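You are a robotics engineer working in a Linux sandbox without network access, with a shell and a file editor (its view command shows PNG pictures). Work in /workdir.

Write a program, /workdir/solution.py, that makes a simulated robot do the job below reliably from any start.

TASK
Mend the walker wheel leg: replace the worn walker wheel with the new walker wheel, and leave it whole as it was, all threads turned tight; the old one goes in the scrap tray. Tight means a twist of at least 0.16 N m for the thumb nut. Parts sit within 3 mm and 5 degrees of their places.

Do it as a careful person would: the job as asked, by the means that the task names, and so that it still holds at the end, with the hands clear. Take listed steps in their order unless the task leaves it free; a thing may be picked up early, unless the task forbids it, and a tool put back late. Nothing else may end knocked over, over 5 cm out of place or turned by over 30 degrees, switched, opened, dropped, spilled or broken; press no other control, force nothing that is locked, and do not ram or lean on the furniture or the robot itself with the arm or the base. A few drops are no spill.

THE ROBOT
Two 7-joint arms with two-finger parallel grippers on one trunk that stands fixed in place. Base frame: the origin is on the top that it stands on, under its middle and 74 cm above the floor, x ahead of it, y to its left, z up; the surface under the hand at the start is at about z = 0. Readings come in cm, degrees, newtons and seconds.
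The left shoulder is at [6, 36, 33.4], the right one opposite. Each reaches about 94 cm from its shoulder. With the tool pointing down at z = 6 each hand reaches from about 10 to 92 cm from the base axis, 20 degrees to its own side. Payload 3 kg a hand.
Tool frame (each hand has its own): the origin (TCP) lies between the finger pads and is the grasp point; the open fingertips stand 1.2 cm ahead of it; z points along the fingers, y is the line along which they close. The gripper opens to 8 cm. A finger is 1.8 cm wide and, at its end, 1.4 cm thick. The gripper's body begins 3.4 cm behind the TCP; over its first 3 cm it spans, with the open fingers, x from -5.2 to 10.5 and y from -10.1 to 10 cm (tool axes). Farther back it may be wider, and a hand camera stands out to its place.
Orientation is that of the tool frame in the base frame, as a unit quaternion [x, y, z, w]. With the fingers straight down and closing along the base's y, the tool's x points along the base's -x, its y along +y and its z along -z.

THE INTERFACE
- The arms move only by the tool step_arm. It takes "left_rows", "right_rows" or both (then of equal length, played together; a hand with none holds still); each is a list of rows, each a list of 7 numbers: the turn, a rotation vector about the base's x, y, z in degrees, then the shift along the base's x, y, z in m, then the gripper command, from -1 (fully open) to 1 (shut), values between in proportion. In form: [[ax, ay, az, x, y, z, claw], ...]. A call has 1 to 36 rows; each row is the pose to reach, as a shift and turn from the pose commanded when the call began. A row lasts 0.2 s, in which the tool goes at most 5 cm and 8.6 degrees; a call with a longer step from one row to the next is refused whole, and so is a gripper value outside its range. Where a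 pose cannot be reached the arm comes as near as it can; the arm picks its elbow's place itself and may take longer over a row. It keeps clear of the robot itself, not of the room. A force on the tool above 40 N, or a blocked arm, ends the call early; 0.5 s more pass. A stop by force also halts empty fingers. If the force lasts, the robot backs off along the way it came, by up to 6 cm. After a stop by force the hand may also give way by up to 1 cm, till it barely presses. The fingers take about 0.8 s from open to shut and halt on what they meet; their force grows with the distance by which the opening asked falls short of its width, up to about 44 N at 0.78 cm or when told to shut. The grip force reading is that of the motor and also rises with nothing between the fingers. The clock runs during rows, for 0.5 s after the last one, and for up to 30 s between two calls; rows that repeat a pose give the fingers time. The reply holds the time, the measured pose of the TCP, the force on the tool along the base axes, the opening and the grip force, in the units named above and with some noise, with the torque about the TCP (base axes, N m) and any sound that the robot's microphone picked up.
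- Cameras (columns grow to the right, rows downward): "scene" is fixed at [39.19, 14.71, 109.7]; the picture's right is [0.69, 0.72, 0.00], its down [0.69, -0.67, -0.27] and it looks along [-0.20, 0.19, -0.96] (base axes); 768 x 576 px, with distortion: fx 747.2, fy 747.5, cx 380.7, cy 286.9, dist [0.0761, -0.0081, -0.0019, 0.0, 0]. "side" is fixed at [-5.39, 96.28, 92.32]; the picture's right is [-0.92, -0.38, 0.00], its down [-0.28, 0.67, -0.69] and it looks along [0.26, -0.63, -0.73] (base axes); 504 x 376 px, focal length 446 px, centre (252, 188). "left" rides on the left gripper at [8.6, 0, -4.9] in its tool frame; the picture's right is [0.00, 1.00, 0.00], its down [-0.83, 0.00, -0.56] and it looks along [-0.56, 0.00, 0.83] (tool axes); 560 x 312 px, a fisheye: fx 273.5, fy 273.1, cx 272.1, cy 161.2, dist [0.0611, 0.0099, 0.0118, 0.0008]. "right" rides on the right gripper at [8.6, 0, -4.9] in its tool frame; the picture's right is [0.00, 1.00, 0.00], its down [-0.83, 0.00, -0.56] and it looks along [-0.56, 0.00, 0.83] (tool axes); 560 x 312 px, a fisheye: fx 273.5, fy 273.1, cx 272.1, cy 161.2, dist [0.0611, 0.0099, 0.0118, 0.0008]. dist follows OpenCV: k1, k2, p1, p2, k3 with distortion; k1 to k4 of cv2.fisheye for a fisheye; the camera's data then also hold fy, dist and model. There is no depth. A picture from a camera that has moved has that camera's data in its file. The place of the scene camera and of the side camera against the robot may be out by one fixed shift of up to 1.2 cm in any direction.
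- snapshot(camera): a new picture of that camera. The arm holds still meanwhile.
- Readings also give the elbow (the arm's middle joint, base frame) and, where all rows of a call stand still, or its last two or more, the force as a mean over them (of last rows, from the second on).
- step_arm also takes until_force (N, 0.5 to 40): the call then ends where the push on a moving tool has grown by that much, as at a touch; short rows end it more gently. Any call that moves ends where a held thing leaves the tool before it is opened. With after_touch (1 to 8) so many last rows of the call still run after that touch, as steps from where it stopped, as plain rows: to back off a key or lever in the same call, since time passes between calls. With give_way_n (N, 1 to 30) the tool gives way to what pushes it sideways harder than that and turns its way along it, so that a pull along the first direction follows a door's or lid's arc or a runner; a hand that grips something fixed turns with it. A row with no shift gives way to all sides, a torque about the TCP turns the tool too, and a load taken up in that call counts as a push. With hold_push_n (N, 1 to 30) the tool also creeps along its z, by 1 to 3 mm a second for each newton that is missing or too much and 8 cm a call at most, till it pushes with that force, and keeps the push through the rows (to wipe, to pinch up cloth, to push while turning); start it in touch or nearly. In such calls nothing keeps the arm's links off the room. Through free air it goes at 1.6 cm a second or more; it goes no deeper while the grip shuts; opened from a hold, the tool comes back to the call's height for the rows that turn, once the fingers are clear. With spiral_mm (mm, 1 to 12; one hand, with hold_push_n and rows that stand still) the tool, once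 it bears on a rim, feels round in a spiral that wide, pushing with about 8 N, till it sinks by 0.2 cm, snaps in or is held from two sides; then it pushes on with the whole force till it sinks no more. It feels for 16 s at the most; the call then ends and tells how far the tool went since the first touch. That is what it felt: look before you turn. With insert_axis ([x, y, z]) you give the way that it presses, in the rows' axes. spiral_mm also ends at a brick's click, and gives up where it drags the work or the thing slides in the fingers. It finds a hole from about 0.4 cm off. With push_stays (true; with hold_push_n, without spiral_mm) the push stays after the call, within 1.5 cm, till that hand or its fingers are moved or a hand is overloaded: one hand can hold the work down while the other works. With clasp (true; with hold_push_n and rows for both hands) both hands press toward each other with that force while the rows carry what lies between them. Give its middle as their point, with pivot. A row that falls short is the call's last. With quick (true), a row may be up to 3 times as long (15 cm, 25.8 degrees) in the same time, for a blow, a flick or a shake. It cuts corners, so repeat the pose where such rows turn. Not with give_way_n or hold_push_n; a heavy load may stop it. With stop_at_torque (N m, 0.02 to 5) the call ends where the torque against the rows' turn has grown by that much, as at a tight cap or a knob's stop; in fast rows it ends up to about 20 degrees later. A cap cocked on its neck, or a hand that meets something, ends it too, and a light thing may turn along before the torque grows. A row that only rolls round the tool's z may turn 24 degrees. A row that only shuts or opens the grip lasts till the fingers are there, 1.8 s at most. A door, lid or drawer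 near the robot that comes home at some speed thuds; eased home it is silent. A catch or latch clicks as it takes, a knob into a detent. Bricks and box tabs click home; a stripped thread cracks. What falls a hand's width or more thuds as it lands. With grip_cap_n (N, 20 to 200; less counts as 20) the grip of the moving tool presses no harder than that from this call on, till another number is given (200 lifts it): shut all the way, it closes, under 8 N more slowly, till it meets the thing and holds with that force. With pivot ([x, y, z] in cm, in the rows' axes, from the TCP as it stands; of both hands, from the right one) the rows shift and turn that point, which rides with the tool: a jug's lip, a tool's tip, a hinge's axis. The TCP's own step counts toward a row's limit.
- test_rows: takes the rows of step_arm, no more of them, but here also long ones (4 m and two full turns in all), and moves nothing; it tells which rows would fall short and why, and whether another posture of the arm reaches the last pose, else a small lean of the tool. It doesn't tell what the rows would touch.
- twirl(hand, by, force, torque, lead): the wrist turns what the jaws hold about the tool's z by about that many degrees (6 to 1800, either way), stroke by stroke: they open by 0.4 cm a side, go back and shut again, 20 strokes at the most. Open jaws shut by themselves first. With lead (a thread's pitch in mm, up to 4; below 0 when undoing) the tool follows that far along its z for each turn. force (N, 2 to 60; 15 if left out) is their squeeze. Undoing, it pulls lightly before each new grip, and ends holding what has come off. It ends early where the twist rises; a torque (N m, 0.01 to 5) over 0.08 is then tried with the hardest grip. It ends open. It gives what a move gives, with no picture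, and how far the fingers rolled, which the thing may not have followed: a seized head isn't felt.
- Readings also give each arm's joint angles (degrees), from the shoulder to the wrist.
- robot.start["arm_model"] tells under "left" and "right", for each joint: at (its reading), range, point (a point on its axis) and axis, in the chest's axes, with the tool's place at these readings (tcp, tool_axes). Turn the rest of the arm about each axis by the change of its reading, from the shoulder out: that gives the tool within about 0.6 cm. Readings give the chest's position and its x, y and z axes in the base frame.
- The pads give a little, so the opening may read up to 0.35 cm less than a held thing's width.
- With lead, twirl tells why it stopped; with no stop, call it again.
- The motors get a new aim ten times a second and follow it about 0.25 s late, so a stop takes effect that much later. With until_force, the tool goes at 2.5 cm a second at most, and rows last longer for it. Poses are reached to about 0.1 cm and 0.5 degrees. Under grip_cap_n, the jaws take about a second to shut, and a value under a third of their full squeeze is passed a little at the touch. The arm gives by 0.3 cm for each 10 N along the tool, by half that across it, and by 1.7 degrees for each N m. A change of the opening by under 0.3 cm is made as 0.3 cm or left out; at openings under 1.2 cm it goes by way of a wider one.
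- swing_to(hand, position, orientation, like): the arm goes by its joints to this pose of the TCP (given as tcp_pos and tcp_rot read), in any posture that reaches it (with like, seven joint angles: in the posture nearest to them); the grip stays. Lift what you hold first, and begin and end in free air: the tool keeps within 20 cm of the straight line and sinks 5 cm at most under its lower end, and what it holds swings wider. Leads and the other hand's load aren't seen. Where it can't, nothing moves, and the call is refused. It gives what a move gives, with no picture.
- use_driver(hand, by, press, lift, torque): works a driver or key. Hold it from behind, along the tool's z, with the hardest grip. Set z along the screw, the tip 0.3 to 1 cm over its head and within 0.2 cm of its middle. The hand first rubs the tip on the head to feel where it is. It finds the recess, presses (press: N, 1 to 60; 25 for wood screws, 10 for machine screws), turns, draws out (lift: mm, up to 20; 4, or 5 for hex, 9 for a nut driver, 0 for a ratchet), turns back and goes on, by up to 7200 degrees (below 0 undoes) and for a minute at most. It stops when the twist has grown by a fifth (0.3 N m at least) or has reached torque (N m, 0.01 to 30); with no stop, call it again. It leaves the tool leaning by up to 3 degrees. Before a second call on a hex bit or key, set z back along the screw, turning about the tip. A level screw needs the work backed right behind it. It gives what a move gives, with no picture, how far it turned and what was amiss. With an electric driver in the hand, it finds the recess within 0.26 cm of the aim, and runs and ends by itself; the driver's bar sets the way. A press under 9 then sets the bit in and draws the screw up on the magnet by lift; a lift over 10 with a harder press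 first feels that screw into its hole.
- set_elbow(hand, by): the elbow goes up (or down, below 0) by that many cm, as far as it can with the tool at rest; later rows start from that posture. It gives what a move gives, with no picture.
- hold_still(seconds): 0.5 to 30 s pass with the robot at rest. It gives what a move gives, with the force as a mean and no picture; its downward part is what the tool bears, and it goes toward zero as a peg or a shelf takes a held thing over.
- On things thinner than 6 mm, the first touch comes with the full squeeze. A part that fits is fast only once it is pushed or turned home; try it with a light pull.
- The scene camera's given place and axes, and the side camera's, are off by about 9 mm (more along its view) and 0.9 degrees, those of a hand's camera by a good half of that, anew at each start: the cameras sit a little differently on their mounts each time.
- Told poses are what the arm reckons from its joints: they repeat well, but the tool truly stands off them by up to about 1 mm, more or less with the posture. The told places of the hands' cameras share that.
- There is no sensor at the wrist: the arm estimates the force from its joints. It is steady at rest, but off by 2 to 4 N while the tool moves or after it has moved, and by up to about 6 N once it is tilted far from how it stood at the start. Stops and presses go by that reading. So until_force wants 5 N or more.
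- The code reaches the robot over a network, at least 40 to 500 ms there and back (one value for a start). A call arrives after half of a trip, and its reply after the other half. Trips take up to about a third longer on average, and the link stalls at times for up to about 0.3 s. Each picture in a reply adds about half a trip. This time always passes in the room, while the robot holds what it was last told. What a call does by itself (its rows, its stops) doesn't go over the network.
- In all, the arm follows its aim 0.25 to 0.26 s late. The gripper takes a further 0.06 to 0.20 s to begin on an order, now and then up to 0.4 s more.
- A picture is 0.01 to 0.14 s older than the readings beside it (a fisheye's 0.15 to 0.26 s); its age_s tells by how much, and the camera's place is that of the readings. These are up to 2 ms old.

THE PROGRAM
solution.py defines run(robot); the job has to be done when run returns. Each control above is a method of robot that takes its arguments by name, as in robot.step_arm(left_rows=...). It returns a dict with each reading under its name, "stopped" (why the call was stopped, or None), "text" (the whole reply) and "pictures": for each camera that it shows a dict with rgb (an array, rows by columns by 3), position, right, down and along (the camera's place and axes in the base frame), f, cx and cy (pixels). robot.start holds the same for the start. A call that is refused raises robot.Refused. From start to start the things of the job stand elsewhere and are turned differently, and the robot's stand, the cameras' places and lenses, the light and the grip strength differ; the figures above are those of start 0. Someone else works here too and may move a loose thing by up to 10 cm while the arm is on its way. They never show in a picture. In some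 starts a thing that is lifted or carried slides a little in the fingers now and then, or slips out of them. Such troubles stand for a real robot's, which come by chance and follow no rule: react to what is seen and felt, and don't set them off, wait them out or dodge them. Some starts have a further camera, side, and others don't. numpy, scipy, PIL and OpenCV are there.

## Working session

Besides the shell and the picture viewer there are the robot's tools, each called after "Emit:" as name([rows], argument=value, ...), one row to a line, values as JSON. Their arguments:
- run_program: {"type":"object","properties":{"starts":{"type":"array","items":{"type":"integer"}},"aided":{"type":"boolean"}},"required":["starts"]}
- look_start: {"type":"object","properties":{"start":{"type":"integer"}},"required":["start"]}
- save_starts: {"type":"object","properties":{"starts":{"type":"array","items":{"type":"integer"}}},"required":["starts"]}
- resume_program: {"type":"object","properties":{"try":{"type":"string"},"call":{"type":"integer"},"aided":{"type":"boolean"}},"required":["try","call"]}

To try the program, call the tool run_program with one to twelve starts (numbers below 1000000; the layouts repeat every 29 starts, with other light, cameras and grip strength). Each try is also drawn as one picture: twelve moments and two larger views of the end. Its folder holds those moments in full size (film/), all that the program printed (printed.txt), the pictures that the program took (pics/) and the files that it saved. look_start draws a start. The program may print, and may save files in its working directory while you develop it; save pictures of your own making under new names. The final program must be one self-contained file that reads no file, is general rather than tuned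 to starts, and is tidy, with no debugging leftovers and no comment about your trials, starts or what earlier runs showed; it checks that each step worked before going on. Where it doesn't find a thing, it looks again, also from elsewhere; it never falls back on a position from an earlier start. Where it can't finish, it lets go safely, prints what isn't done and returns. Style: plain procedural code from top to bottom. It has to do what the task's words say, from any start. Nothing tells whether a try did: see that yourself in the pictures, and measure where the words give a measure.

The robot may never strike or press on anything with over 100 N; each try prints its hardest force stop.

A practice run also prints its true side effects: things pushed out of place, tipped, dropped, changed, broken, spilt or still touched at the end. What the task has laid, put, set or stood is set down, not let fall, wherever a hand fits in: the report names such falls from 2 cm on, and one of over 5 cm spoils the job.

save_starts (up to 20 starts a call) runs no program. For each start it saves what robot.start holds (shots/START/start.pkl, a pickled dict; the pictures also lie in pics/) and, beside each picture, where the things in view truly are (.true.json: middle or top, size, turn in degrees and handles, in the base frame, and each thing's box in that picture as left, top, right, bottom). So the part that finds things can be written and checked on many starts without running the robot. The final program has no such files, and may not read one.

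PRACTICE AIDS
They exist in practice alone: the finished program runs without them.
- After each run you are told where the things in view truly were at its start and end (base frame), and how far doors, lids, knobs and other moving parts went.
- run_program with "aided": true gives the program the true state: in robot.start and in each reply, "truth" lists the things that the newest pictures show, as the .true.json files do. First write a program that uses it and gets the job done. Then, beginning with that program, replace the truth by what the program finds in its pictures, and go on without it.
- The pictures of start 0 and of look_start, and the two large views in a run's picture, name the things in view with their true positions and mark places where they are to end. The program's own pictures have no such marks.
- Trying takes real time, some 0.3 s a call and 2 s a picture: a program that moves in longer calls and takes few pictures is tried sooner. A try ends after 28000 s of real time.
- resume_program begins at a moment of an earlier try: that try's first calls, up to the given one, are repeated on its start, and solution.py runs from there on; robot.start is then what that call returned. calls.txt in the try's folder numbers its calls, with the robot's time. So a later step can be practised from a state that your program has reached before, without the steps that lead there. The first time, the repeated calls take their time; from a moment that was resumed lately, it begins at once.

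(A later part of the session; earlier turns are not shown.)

Emit:
run_program(starts=[296,297,298,299,300,301,302,303,304,305,306,321])

```text
start 296: the program ran to its end; ended at 791 s after 452 calls; force stops 0; side effects: none; picture: runs/070_start296/film.png
truly, at the start (base frame, cm): new walker wheel middle [8.2, -18.1, 1.7], turned -55.0 degrees; spacer bush middle [36.0, -6.0, 10.5], turned -90.0 degrees; axle washer middle [36.0, -6.0, 11.3], turned -90.0 degrees; thumb nut middle [36.0, -6.0, 12.2], turned -90.0 degrees; axle cap middle [36.0, -6.0, 14.1], turned -90.0 degrees; worn walker wheel middle [36.0, -6.0, 8.1], turned -90.0 degrees; scrap top [52.4, -27.3, 0.4], turned -94.0 degrees; wheel leaflet middle [55.4, 4.5, 13.3], turned -89.0 degrees; knurled knob middle [41.0, -51.0, 1.0], turned -90.0 degrees; window lid middle [33.0, -52.5, 1.2], turned -90.0 degrees; scrap tray middle [52.4, -27.3, 1.8], turned -94.0 degrees; cup wheel middle [41.5, -65.5, 1.5], turned -50.0 degrees; alarm lens middle [25.0, -54.5, 1.2], turned -90.0 degrees
truly, at the end (base frame, cm): new walker wheel middle [36.0, -5.9, 8.1], turned -48.0 degrees; spacer bush middle [36.1, -6.0, 10.5], turned 73.0 degrees; axle washer middle [36.1, -5.9, 11.3], turned 167.0 degrees; thumb nut middle [36.0, -6.0, 12.2], turned -12.0 degrees; axle cap middle [36.0, -6.0, 14.1], turned 79.0 degrees; worn walker wheel middle [52.6, -27.2, 2.1], turned 116.0 degrees; scrap top [52.4, -27.3, 0.4], turned -94.0 degrees; wheel leaflet middle [55.4, 4.5, 13.3], turned -89.0 degrees; peg board middle [23.5, 10.0, 0.9], turned -90.0 degrees; scrap tray middle [52.4, -27.3, 1.8], turned -94.0 degrees
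Done.

start 297: the program ran to its end; ended at 649 s after 348 calls; force stops 0; side effects: none; picture: runs/070_start297/film.png
truly, at the start (base frame, cm): new walker wheel middle [15.7, -10.7, 1.7], turned -174.0 degrees; spacer bush middle [36.0, 4.0, 10.5], turned -90.0 degrees; axle washer middle [36.0, 4.0, 11.3], turned -90.0 degrees; thumb nut middle [36.0, 4.0, 12.2], turned -90.0 degrees; axle cap middle [36.0, 4.0, 14.1], turned -90.0 degrees; worn walker wheel middle [36.0, 4.0, 8.1], turned -90.0 degrees; scrap top [40.8, -18.0, 0.4], turned -75.0 degrees; wheel leaflet middle [61.3, 26.4, 13.3], turned -91.0 degrees; tablet stand middle [78.1, 41.7, 54.5], turned 85.0 degrees; scrap tray middle [40.8, -18.0, 1.8], turned -75.0 degrees; knurled knob middle [41.0, -41.0, 1.0], turned -90.0 degrees
truly, at the end (base frame, cm): new walker wheel middle [36.0, 4.0, 8.1], turned -170.0 degrees; spacer bush middle [36.0, 4.0, 10.5], turned 96.0 degrees; axle washer middle [36.0, 4.1, 11.3], turned 165.0 degrees; thumb nut middle [36.0, 4.0, 12.2], turned -60.0 degrees; axle cap middle [36.0, 4.0, 14.1], turned -92.0 degrees; worn walker wheel middle [40.6, -18.0, 2.1], turned -85.0 degrees; scrap top [40.8, -18.0, 0.4], turned -75.0 degrees; peg board middle [23.5, 20.0, 0.9], turned -90.0 degrees; scrap tray middle [40.8, -18.0, 1.8], turned -75.0 degrees; wheel leaflet middle [61.3, 26.4, 13.3], turned -91.0 degrees
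Done.

start 298: the program ran to its end; ended at 749 s after 363 calls; force stops 0; side effects: none; picture: runs/070_start298/film.png
truly, at the start (base frame, cm): new walker wheel middle [12.0, -13.6, 1.7], turned 27.0 degrees; spacer bush middle [36.0, 9.0, 10.5], turned -90.0 degrees; axle washer middle [36.0, 9.0, 11.3], turned -90.0 degrees; thumb nut middle [36.0, 9.0, 12.2], turned -90.0 degrees; axle cap middle [36.0, 9.0, 14.1], turned -90.0 degrees; worn walker wheel middle [36.0, 9.0, 8.1], turned -90.0 degrees; scrap top [35.7, -11.2, 0.4], turned -94.0 degrees; wheel leaflet middle [58.0, 26.6, 13.3], turned -97.0 degrees; knurled knob middle [41.0, -36.0, 1.0], turned -90.0 degrees; scrap tray middle [35.7, -11.2, 1.8], turned -94.0 degrees
truly, at the end (base frame, cm): new walker wheel middle [36.0, 8.9, 8.1], turned 28.0 degrees; spacer bush middle [36.0, 9.0, 10.5], turned 76.0 degrees; axle washer middle [35.9, 9.0, 11.3], turned -104.0 degrees; thumb nut middle [36.0, 9.0, 12.2], turned 164.0 degrees; axle cap middle [36.0, 9.0, 14.1], turned -59.0 degrees; worn walker wheel middle [35.6, -11.2, 2.1], turned -87.0 degrees; scrap top [35.7, -11.2, 0.4], turned -94.0 degrees; scrap tray middle [35.7, -11.2, 1.8], turned -94.0 degrees; wheel leaflet middle [58.0, 26.6, 13.3], turned -97.0 degrees; peg board middle [23.5, 25.0, 0.9], turned -90.0 degrees
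Done.

start 299: the program ran to its end; ended at 1532 s after 795 calls; force stops 0; side effects: none; picture: runs/070_start299/film.png
truly, at the start (base frame, cm): new walker wheel middle [8.1, -17.4, 1.7], turned -132.0 degrees; spacer bush middle [31.0, -1.0, 10.5], turned -90.0 degrees; axle washer middle [31.0, -1.0, 11.3], turned -90.0 degrees; thumb nut middle [31.0, -1.0, 12.2], turned -90.0 degrees; axle cap middle [31.0, -1.0, 14.1], turned -90.0 degrees; worn walker wheel middle [31.0, -1.0, 8.1], turned -90.0 degrees; scrap top [37.2, -20.5, 0.4], turned 105.0 degrees; wheel leaflet middle [52.8, 14.7, 13.3], turned -85.0 degrees; knurled knob middle [36.0, -46.0, 1.0], turned -90.0 degrees; scrap tray middle [37.2, -20.5, 1.8], turned 105.0 degrees; window lid middle [28.0, -47.5, 1.2], turned -90.0 degrees
truly, at the end (base frame, cm): new walker wheel middle [8.1, -17.4, 1.7], turned -131.0 degrees; spacer bush middle [57.1, -20.9, 0.7], turned -21.0 degrees; axle washer middle [34.0, 4.7, 1.3], turned 140.0 degrees; thumb nut middle [51.0, -14.8, 0.7], turned 91.0 degrees; axle cap middle [8.7, 9.6, 0.9], turned 35.0 degrees; worn walker wheel middle [37.3, -20.6, 2.1], turned -98.0 degrees; scrap top [37.2, -20.5, 0.4], turned 105.0 degrees; wheel leaflet middle [52.8, 14.7, 13.3], turned -85.0 degrees; peg board middle [18.5, 15.0, 0.9], turned -90.0 degrees; scrap tray middle [37.2, -20.5, 1.8], turned 105.0 degrees
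Stopped: the right arm finds no clear way. Not done: gather the small parts, put the new wheel on, put the spacer on, put the washer on, put the thumb nut on, put the axle cap on

start 300: the program ran to its end; ended at 789 s after 377 calls; force stops 0; side effects: none; picture: runs/070_start300/film.png
truly, at the start (base frame, cm): new walker wheel middle [18.9, -8.2, 1.7], turned 137.0 degrees; spacer bush middle [36.0, 4.0, 10.5], turned -90.0 degrees; axle washer middle [36.0, 4.0, 11.3], turned -90.0 degrees; thumb nut middle [36.0, 4.0, 12.2], turned -90.0 degrees; axle cap middle [36.0, 4.0, 14.1], turned -90.0 degrees; worn walker wheel middle [36.0, 4.0, 8.1], turned -90.0 degrees; scrap top [46.3, -19.8, 0.4], turned -73.0 degrees; wheel leaflet middle [56.8, 13.8, 13.3], turned -89.0 degrees; scrap tray middle [46.3, -19.8, 1.8], turned -73.0 degrees
truly, at the end (base frame, cm): new walker wheel middle [36.0, 4.0, 8.1], turned 127.0 degrees; spacer bush middle [36.1, 4.0, 10.5], turned 165.0 degrees; axle washer middle [36.0, 4.1, 11.3], turned -59.0 degrees; thumb nut middle [36.0, 4.0, 12.2], turned 10.0 degrees; axle cap middle [36.0, 4.0, 14.1], turned 74.0 degrees; worn walker wheel middle [46.3, -19.8, 2.1], turned -1.0 degrees; scrap top [46.3, -19.8, 0.4], turned -73.0 degrees; wheel leaflet middle [56.8, 13.8, 13.3], turned -89.0 degrees; peg board middle [23.5, 20.0, 0.9], turned -90.0 degrees; scrap tray middle [46.3, -19.8, 1.8], turned -73.0 degrees
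Done.

start 301: the program ran to its end; ended at 610 s after 339 calls; force stops 0; side effects: none; picture: runs/070_start301/film.png
truly, at the start (base frame, cm): new walker wheel middle [24.9, -15.5, 1.7], turned 23.0 degrees; spacer bush middle [36.0, 4.0, 10.5], turned -90.0 degrees; axle washer middle [36.0, 4.0, 11.3], turned -90.0 degrees; thumb nut middle [36.0, 4.0, 12.2], turned -90.0 degrees; axle cap middle [36.0, 4.0, 14.1], turned -90.0 degrees; worn walker wheel middle [36.0, 4.0, 8.1], turned -90.0 degrees; scrap top [51.7, -19.2, 0.4], turned -110.0 degrees; wheel leaflet middle [59.2, 15.1, 13.3], turned -94.0 degrees; scrap tray middle [51.7, -19.2, 1.8], turned -110.0 degrees; knurled knob middle [41.0, -41.0, 1.0], turned -90.0 degrees
truly, at the end (base frame, cm): new walker wheel middle [36.0, 4.0, 8.1], turned 17.0 degrees; spacer bush middle [36.0, 4.1, 10.5], turned -90.0 degrees; axle washer middle [36.0, 4.0, 11.3], turned -30.0 degrees; thumb nut middle [36.0, 4.0, 12.2], turned -78.0 degrees; axle cap middle [36.0, 4.0, 14.1], turned -74.0 degrees; worn walker wheel middle [51.7, -19.1, 2.1], turned 127.0 degrees; scrap top [51.7, -19.2, 0.4], turned -110.0 degrees; wheel leaflet middle [59.2, 15.1, 13.3], turned -94.0 degrees; peg board middle [23.5, 20.0, 0.9], turned -90.0 degrees; scrap tray middle [51.7, -19.2, 1.8], turned -110.0 degrees
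Done.

start 302: the program ran to its end; ended at 680 s after 343 calls; force stops 0; side effects: none; picture: runs/070_start302/film.png
truly, at the start (base frame, cm): new walker wheel middle [23.2, -17.4, 1.7], turned -172.0 degrees; spacer bush middle [36.0, 4.0, 10.5], turned -90.0 degrees; axle washer middle [36.0, 4.0, 11.3], turned -90.0 degrees; thumb nut middle [36.0, 4.0, 12.2], turned -90.0 degrees; axle cap middle [36.0, 4.0, 14.1], turned -90.0 degrees; worn walker wheel middle [36.0, 4.0, 8.1], turned -90.0 degrees; scrap top [56.4, -13.3, 0.4], turned -93.0 degrees; scrap tray middle [56.4, -13.3, 1.8], turned -93.0 degrees; wheel leaflet middle [55.7, 21.7, 13.3], turned -94.0 degrees; knurled knob middle [41.0, -41.0, 1.0], turned -90.0 degrees; window lid middle [33.0, -42.5, 1.2], turned -90.0 degrees
truly, at the end (base frame, cm): new walker wheel middle [36.0, 4.0, 8.1], turned -177.0 degrees; spacer bush middle [36.0, 4.1, 10.5], turned -59.0 degrees; axle washer middle [36.0, 4.0, 11.3], turned -105.0 degrees; thumb nut middle [36.0, 4.0, 12.2], turned -95.0 degrees; axle cap middle [36.0, 4.0, 14.1], turned -74.0 degrees; worn walker wheel middle [56.5, -13.4, 2.1], turned -9.0 degrees; scrap top [56.5, -13.3, 0.4], turned -93.0 degrees; wheel leaflet middle [55.7, 21.7, 13.3], turned -94.0 degrees; peg board middle [23.5, 20.0, 0.9], turned -90.0 degrees; scrap tray middle [56.5, -13.3, 1.8], turned -93.0 degrees
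Done.

start 303: the program ran to its end; ended at 1139 s after 594 calls; force stops 0; side effects: none; picture: runs/070_start303/film.png
truly, at the start (base frame, cm): new walker wheel middle [22.7, -5.5, 1.7], turned -28.0 degrees; spacer bush middle [36.0, 4.0, 10.5], turned -90.0 degrees; axle washer middle [36.0, 4.0, 11.3], turned -90.0 degrees; thumb nut middle [36.0, 4.0, 12.2], turned -90.0 degrees; axle cap middle [36.0, 4.0, 14.1], turned -90.0 degrees; worn walker wheel middle [36.0, 4.0, 8.1], turned -90.0 degrees; scrap top [51.5, -20.1, 0.4], turned -127.0 degrees; wheel leaflet middle [58.7, 21.1, 13.3], turned -87.0 degrees; tablet stand middle [78.1, 41.7, 54.5], turned 85.0 degrees; scrap tray middle [51.5, -20.1, 1.8], turned -127.0 degrees; knurled knob middle [41.0, -41.0, 1.0], turned -90.0 degrees
truly, at the end (base frame, cm): new walker wheel middle [36.0, 4.1, 8.1], turned -27.0 degrees; spacer bush middle [36.0, 4.0, 10.5], turned -45.0 degrees; axle washer middle [36.0, 4.1, 11.3], turned -91.0 degrees; thumb nut middle [36.0, 4.0, 12.2], turned 29.0 degrees; axle cap middle [36.0, 4.0, 14.1], turned 88.0 degrees; worn walker wheel middle [51.6, -20.3, 2.1], turned -98.0 degrees; scrap top [51.5, -20.1, 0.4], turned -127.0 degrees; wheel leaflet middle [58.7, 21.1, 13.3], turned -87.0 degrees; peg board middle [23.5, 20.0, 0.9], turned -90.0 degrees; scrap tray middle [51.5, -20.1, 1.8], turned -127.0 degrees
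Done.

start 304: the program ran to its end; ended at 627 s after 364 calls; force stops 0; side effects: none; picture: runs/070_start304/film.png
truly, at the start (base frame, cm): new walker wheel middle [9.5, -16.2, 1.7], turned 15.0 degrees; spacer bush middle [36.0, 9.0, 10.5], turned -90.0 degrees; axle washer middle [36.0, 9.0, 11.3], turned -90.0 degrees; thumb nut middle [36.0, 9.0, 12.2], turned -90.0 degrees; axle cap middle [36.0, 9.0, 14.1], turned -90.0 degrees; worn walker wheel middle [36.0, 9.0, 8.1], turned -90.0 degrees; scrap top [36.9, -13.2, 0.4], turned -58.0 degrees; wheel leaflet middle [61.1, 18.6, 13.3], turned -90.0 degrees; scrap tray middle [36.9, -13.2, 1.8], turned -58.0 degrees; knurled knob middle [41.0, -36.0, 1.0], turned -90.0 degrees; window lid middle [33.0, -37.5, 1.2], turned -90.0 degrees
truly, at the end (base frame, cm): new walker wheel middle [36.0, 9.0, 8.1], turned 19.0 degrees; spacer bush middle [36.0, 9.0, 10.5], turned -91.0 degrees; axle washer middle [36.0, 9.0, 11.3], turned 79.0 degrees; thumb nut middle [36.0, 9.0, 12.2], turned 164.0 degrees; axle cap middle [36.0, 9.0, 14.1], turned -15.0 degrees; worn walker wheel middle [36.8, -13.3, 2.1], turned -90.0 degrees; scrap top [36.9, -13.2, 0.4], turned -58.0 degrees; wheel leaflet middle [61.1, 18.6, 13.3], turned -90.0 degrees; peg board middle [23.5, 25.0, 0.9], turned -90.0 degrees; scrap tray middle [36.9, -13.2, 1.8], turned -58.0 degrees
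Done.

start 305: the program ran to its end; ended at 869 s after 507 calls; force stops 2, the hardest at 40 N; side effects: none; picture: runs/070_start305/film.png
truly, at the start (base frame, cm): new walker wheel middle [12.3, -18.9, 1.7], turned -41.0 degrees; spacer bush middle [36.0, 4.0, 10.5], turned -90.0 degrees; axle washer middle [36.0, 4.0, 11.3], turned -90.0 degrees; thumb nut middle [36.0, 4.0, 12.2], turned -90.0 degrees; axle cap middle [36.0, 4.0, 14.1], turned -90.0 degrees; worn walker wheel middle [36.0, 4.0, 8.1], turned -90.0 degrees; scrap top [53.5, -17.5, 0.4], turned -60.0 degrees; wheel leaflet middle [56.7, 21.3, 13.3], turned -87.0 degrees; scrap tray middle [53.5, -17.5, 1.8], turned -60.0 degrees; peg board middle [23.5, 20.0, 0.9], turned -90.0 degrees; knurled knob middle [41.0, -41.0, 1.0], turned -90.0 degrees
truly, at the end (base frame, cm): new walker wheel middle [35.9, 4.0, 8.1], turned 50.0 degrees; spacer bush middle [36.0, 4.1, 10.5], turned -93.0 degrees; axle washer middle [36.0, 4.0, 11.3], turned -58.0 degrees; thumb nut middle [36.0, 4.0, 12.2], turned -75.0 degrees; axle cap middle [36.0, 4.0, 14.1], turned -74.0 degrees; worn walker wheel middle [53.4, -17.5, 2.1], turned -62.0 degrees; scrap top [53.5, -17.5, 0.4], turned -60.0 degrees; wheel leaflet middle [56.7, 21.3, 13.3], turned -87.0 degrees; peg board middle [23.5, 20.0, 0.9], turned -90.0 degrees; scrap tray middle [53.5, -17.5, 1.8], turned -60.0 degrees
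Done.

start 306: the program ran to its end; ended at 653 s after 372 calls; force stops 0; side effects: none; picture: runs/070_start306/film.png
truly, at the start (base frame, cm): new walker wheel middle [18.3, -17.3, 1.7], turned 110.0 degrees; spacer bush middle [36.0, -1.0, 10.5], turned -90.0 degrees; axle washer middle [36.0, -1.0, 11.3], turned -90.0 degrees; thumb nut middle [36.0, -1.0, 12.2], turned -90.0 degrees; axle cap middle [36.0, -1.0, 14.1], turned -90.0 degrees; worn walker wheel middle [36.0, -1.0, 8.1], turned -90.0 degrees; scrap top [40.2, -27.0, 0.4], turned -79.0 degrees; wheel leaflet middle [56.1, 17.9, 13.3], turned -82.0 degrees; peg board middle [23.5, 15.0, 0.9], turned -90.0 degrees; knurled knob middle [41.0, -46.0, 1.0], turned -90.0 degrees; scrap tray middle [40.2, -27.0, 1.8], turned -79.0 degrees; window lid middle [33.0, -47.5, 1.2], turned -90.0 degrees
truly, at the end (base frame, cm): new walker wheel middle [36.0, -1.1, 8.1], turned 130.0 degrees; spacer bush middle [36.0, -1.1, 10.5], turned -90.0 degrees; axle washer middle [36.0, -1.1, 11.3], turned 45.0 degrees; thumb nut middle [36.0, -1.0, 12.2], turned 58.0 degrees; axle cap middle [36.0, -1.0, 14.1], turned -18.0 degrees; worn walker wheel middle [40.2, -27.1, 2.1], turned -105.0 degrees; scrap top [40.2, -27.0, 0.4], turned -79.0 degrees; wheel leaflet middle [56.1, 17.9, 13.3], turned -82.0 degrees; peg board middle [23.5, 15.0, 0.9], turned -90.0 degrees; scrap tray middle [40.2, -27.0, 1.8], turned -79.0 degrees
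Done.

start 321: the program ran to its end; ended at 607 s after 355 calls; force stops 0; side effects: none; picture: runs/070_start321/film.png
truly, at the start (base frame, cm): new walker wheel middle [24.0, 8.3, 1.7], turned -161.0 degrees; spacer bush middle [36.0, 14.0, 10.5], turned -90.0 degrees; axle washer middle [36.0, 14.0, 11.3], turned -90.0 degrees; thumb nut middle [36.0, 14.0, 12.2], turned -90.0 degrees; axle cap middle [36.0, 14.0, 14.1], turned -90.0 degrees; worn walker wheel middle [36.0, 14.0, 8.1], turned -90.0 degrees; scrap top [38.2, -12.6, 0.4], turned -109.0 degrees; wheel leaflet middle [56.3, 25.7, 13.3], turned -96.0 degrees; scrap tray middle [38.2, -12.6, 1.8], turned -109.0 degrees; knurled knob middle [41.0, -31.0, 1.0], turned -90.0 degrees; peg board middle [23.5, 30.0, 0.9], turned -90.0 degrees
truly, at the end (base frame, cm): new walker wheel middle [36.1, 14.0, 8.1], turned -158.0 degrees; spacer bush middle [36.0, 14.0, 10.5], turned -92.0 degrees; axle washer middle [36.0, 14.1, 11.3], turned -97.0 degrees; thumb nut middle [36.0, 14.0, 12.2], turned 167.0 degrees; axle cap middle [36.0, 14.0, 14.1], turned -90.0 degrees; worn walker wheel middle [38.4, -12.4, 2.1], turned -93.0 degrees; scrap top [38.3, -12.6, 0.4], turned -109.0 degrees; wheel leaflet middle [56.3, 25.7, 13.3], turned -96.0 degrees; peg board middle [23.5, 30.0, 0.9], turned -90.0 degrees; scrap tray middle [38.3, -12.6, 1.8], turned -109.0 degrees
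Done.
```

View /workdir/runs/070_start299/film.png

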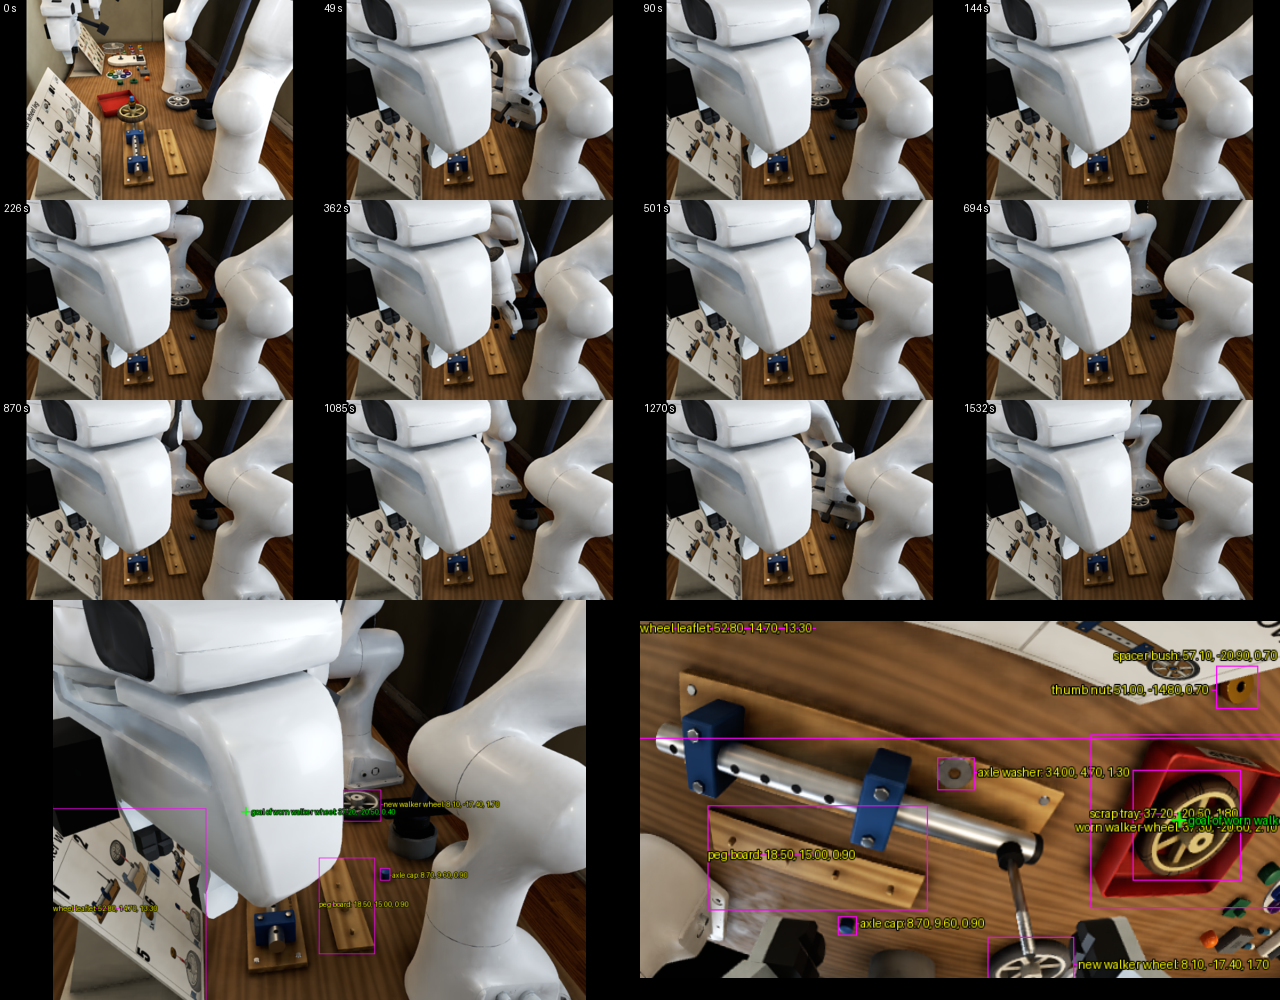

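```bash
cd /workdir; grep -c set_elbow runs/070_*/calls.txt; grep -n "set_elbow\|swing_to\|twirl" runs/070_start299/calls.txt | tr '\n' ';'; echo; python3 - <<'EOF'
import cv2, glob, json, numpy as np
ps=sorted(glob.glob("runs/070_start299/pics/*_right.png"),key=lambda p:int(p.split("/")[-1].split("_")[0]))
print(len(ps))
sel=ps[9:9+30]
ims=[cv2.putText(cv2.resize(cv2.imread(p),None,fx=.55,fy=.55),p.split("/")[-1][:4],(5,20),0,.6,(0,255,255),2) for p in sel]
cv2.imwrite("v/p299.png",np.vstack([np.hstack(ims[k:k+5]) for k in range(0,30,5)]))
EOF
awk '$2>170 && $2<330' runs/070_start299/calls.txt | tr '\n' ';'
```

```text
runs/070_start296/calls.txt:1
runs/070_start297/calls.txt:0
runs/070_start298/calls.txt:0
runs/070_start299/calls.txt:7
runs/070_start300/calls.txt:0
runs/070_start301/calls.txt:0
runs/070_start302/calls.txt:0
runs/070_start303/calls.txt:0
runs/070_start304/calls.txt:0
runs/070_start305/calls.txt:3
runs/070_start306/calls.txt:0
runs/070_start321/calls.txt:2
40:40 63.8 s swing_to;118:118 207.3 s set_elbow;120:120 209.4 s set_elbow;137:137 245.6 s swing_to;259:259 471.1 s swing_to;415:415 747.2 s swing_to;592:592 1118.9 s swing_to;678:678 1295.2 s set_elbow;680:680 1297.5 s set_elbow;703:703 1348.5 s swing_to;725:725 1390.8 s set_elbow;749:749 1441.8 s swing_to;772:772 1484.7 s set_elbow;774:774 1486.9 s set_elbow;
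155
98 170.1 s step_arm;99 171.4 s step_arm;100 172.7 s step_arm;101 175.8 s step_arm;102 177.1 s step_arm;103 178.2 s step_arm;104 181.6 s step_arm;105 182.7 s step_arm;106 184.1 s step_arm;107 185.2 s step_arm;108 188.4 s step_arm;109 190.2 s step_arm;110 192.1 s step_arm;111 193.9 s test_rows;112 198.2 s step_arm;113 199.8 s step_arm;114 201.3 s step_arm;115 202.8 s step_arm;116 204.4 s step_arm;117 205.8 s step_arm;118 207.3 s set_elbow;119 208.4 s step_arm;120 209.4 s set_elbow;121 213.9 s step_arm;122 215.3 s step_arm;123 216.8 s step_arm;124 217.7 s test_rows;125 218.7 s test_rows;126 219.6 s test_rows;127 221.8 s test_rows;128 222.2 s test_rows;129 225.9 s step_arm;130 227.0 s step_arm;131 231.3 s step_arm;132 234.1 s step_arm;133 235.7 s step_arm;134 237.1 s step_arm;135 238.6 s step_arm;136 240.5 s step_arm;137 245.6 s swing_to;138 246.6 s step_arm;139 246.8 s test_rows;140 251.1 s step_arm;141 252.4 s step_arm;142 253.5 s step_arm;143 256.0 s step_arm;144 257.5 s step_arm;145 260.2 s step_arm;146 261.6 s test_rows;147 261.9 s test_rows;148 262.1 s test_rows;149 262.4 s test_rows;150 262.8 s test_rows;151 268.7 s step_arm;152 269.8 s step_arm;153 274.5 s step_arm;154 276.4 s step_arm;155 277.9 s step_arm;156 279.5 s step_arm;157 279.8 s test_rows;158 286.3 s step_arm;159 287.6 s step_arm;160 290.5 s step_arm;161 292.0 s step_arm;162 295.1 s step_arm;163 296.6 s test_rows;164 296.9 s test_rows;165 297.1 s test_rows;166 297.4 s test_rows;167 298.2 s test_rows;168 303.9 s step_arm;169 308.4 s step_arm;170 311.2 s step_arm;171 312.8 s step_arm;172 314.3 s step_arm;173 315.8 s step_arm;174 316.1 s test_rows;175 322.2 s step_arm;176 322.5 s snapshot;177 323.8 s test_rows;178 325.9 s step_arm;179 327.0 s step_arm;180 327.2 s snapshot;181 327.6 s test_rows;182 329.1 s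 step_arm;
```

View /workdir/v/p299.png

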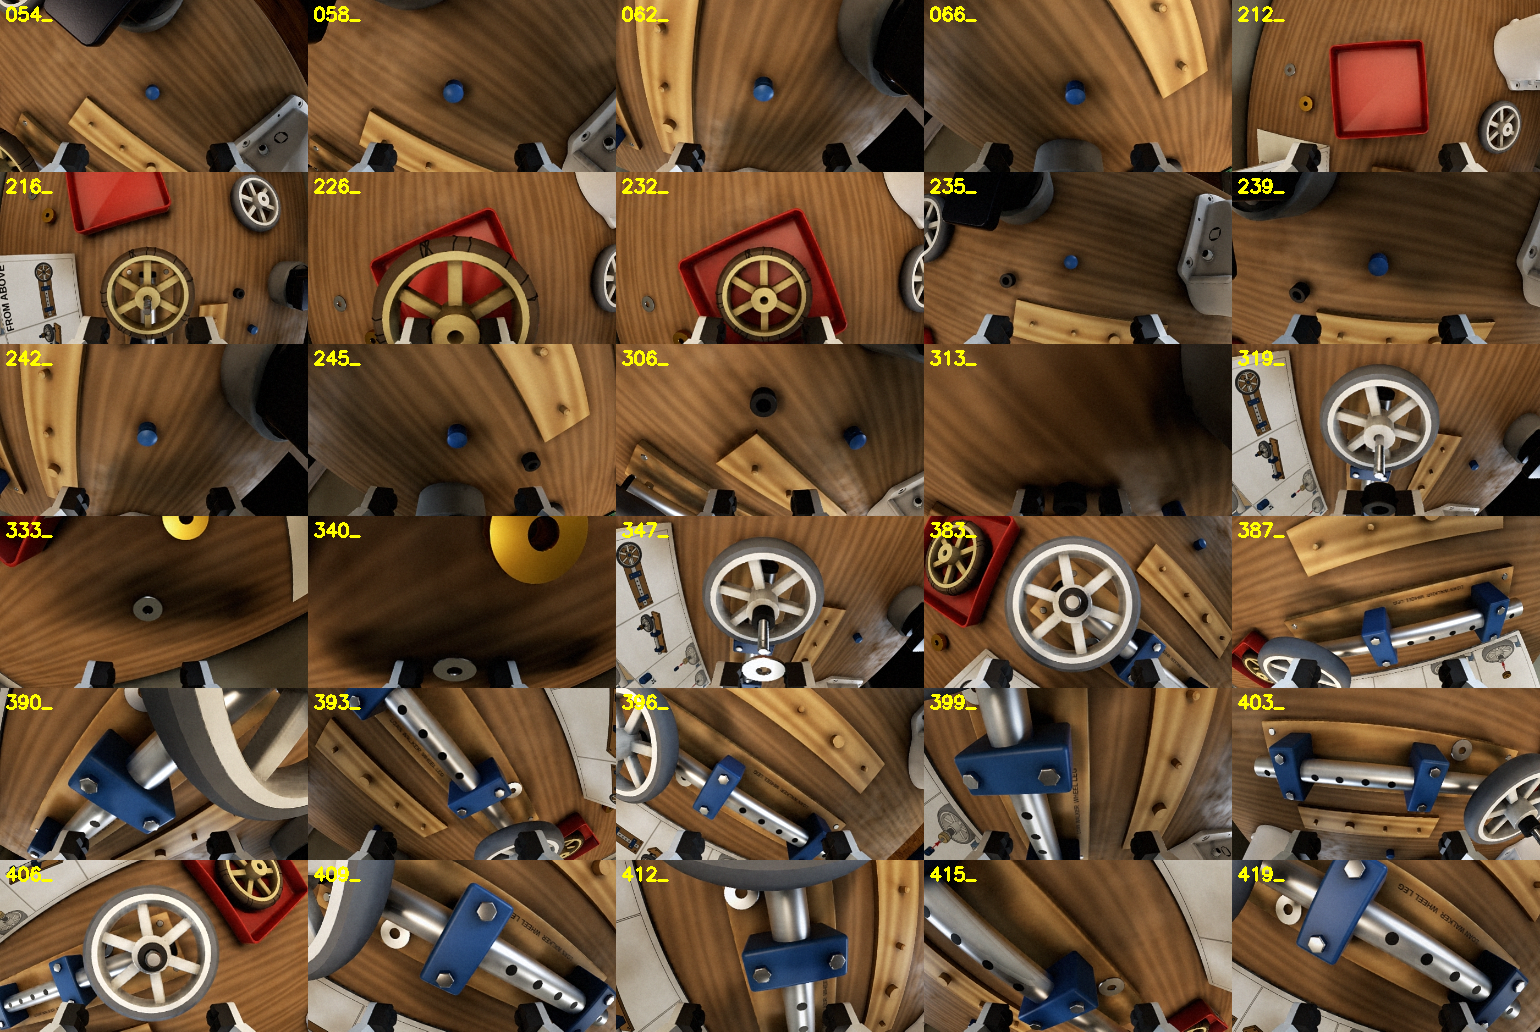

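```bash
cd /workdir && cmp solution.py release_b.py && echo "solution.py == release_b.py" && python3 -m py_compile solution.py && wc -l solution.py && grep -nE "open\(|np\.load|pickle|imread|imwrite|truth|\.save" solution.py | head; ls -d */ | head -40; ls -dt tries/* 2>/dev/null | head -14
```

```text
solution.py == release_b.py
1662 solution.py
__pycache__/
bak/
bak10/
bak11/
bak12/
bak2/
bak3/
bak4/
bak5/
bak6/
bak7/
bak8/
bak9/
drops/
pics/
runs/
shots/
start0/
v/
```

```bash
cd /workdir && ls -dt runs/* | head -16; for d in $(ls -d runs/070* 2>/dev/null); do echo "== $d"; ls $d | head -8 | tr '\n' ' '; echo; tail -n 3 $d/printed.txt 2>/dev/null; done
```

```text
runs/070_start299
runs/070_start303
runs/070_start305
runs/070_start300
runs/070_start296
runs/070_start298
runs/070_start306
runs/070_start302
runs/070_start304
runs/070_start297
runs/070_start321
runs/070_start301
runs/069_start292
runs/068_start292
runs/067_start292
runs/066_start292
== runs/070_start296
calls.txt film film.png pics printed.txt solution.py 
Done.
== runs/070_start297
calls.txt film film.png pics printed.txt solution.py 
Done.
== runs/070_start298
calls.txt film film.png pics printed.txt solution.py 
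Done.
== runs/070_start299
calls.txt film film.png pics printed.txt solution.py 
Stopped: the right arm finds no clear way. Not done: gather the small parts, put the new wheel on, put the spacer on, put the washer on, put the thumb nut on, put the axle cap on
== runs/070_start300
calls.txt film film.png pics printed.txt solution.py 
Done.
== runs/070_start301
calls.txt film film.png pics printed.txt solution.py 
Done.
== runs/070_start302
calls.txt film film.png pics printed.txt solution.py 
Done.
== runs/070_start303
calls.txt film film.png pics printed.txt solution.py 
Done.
== runs/070_start304
calls.txt film film.png pics printed.txt solution.py 
Done.
== runs/070_start305
calls.txt film film.png pics printed.txt solution.py 
Done.
== runs/070_start306
calls.txt film film.png pics printed.txt solution.py 
Done.
== runs/070_start321
calls.txt film film.png pics printed.txt solution.py 
Done.
```

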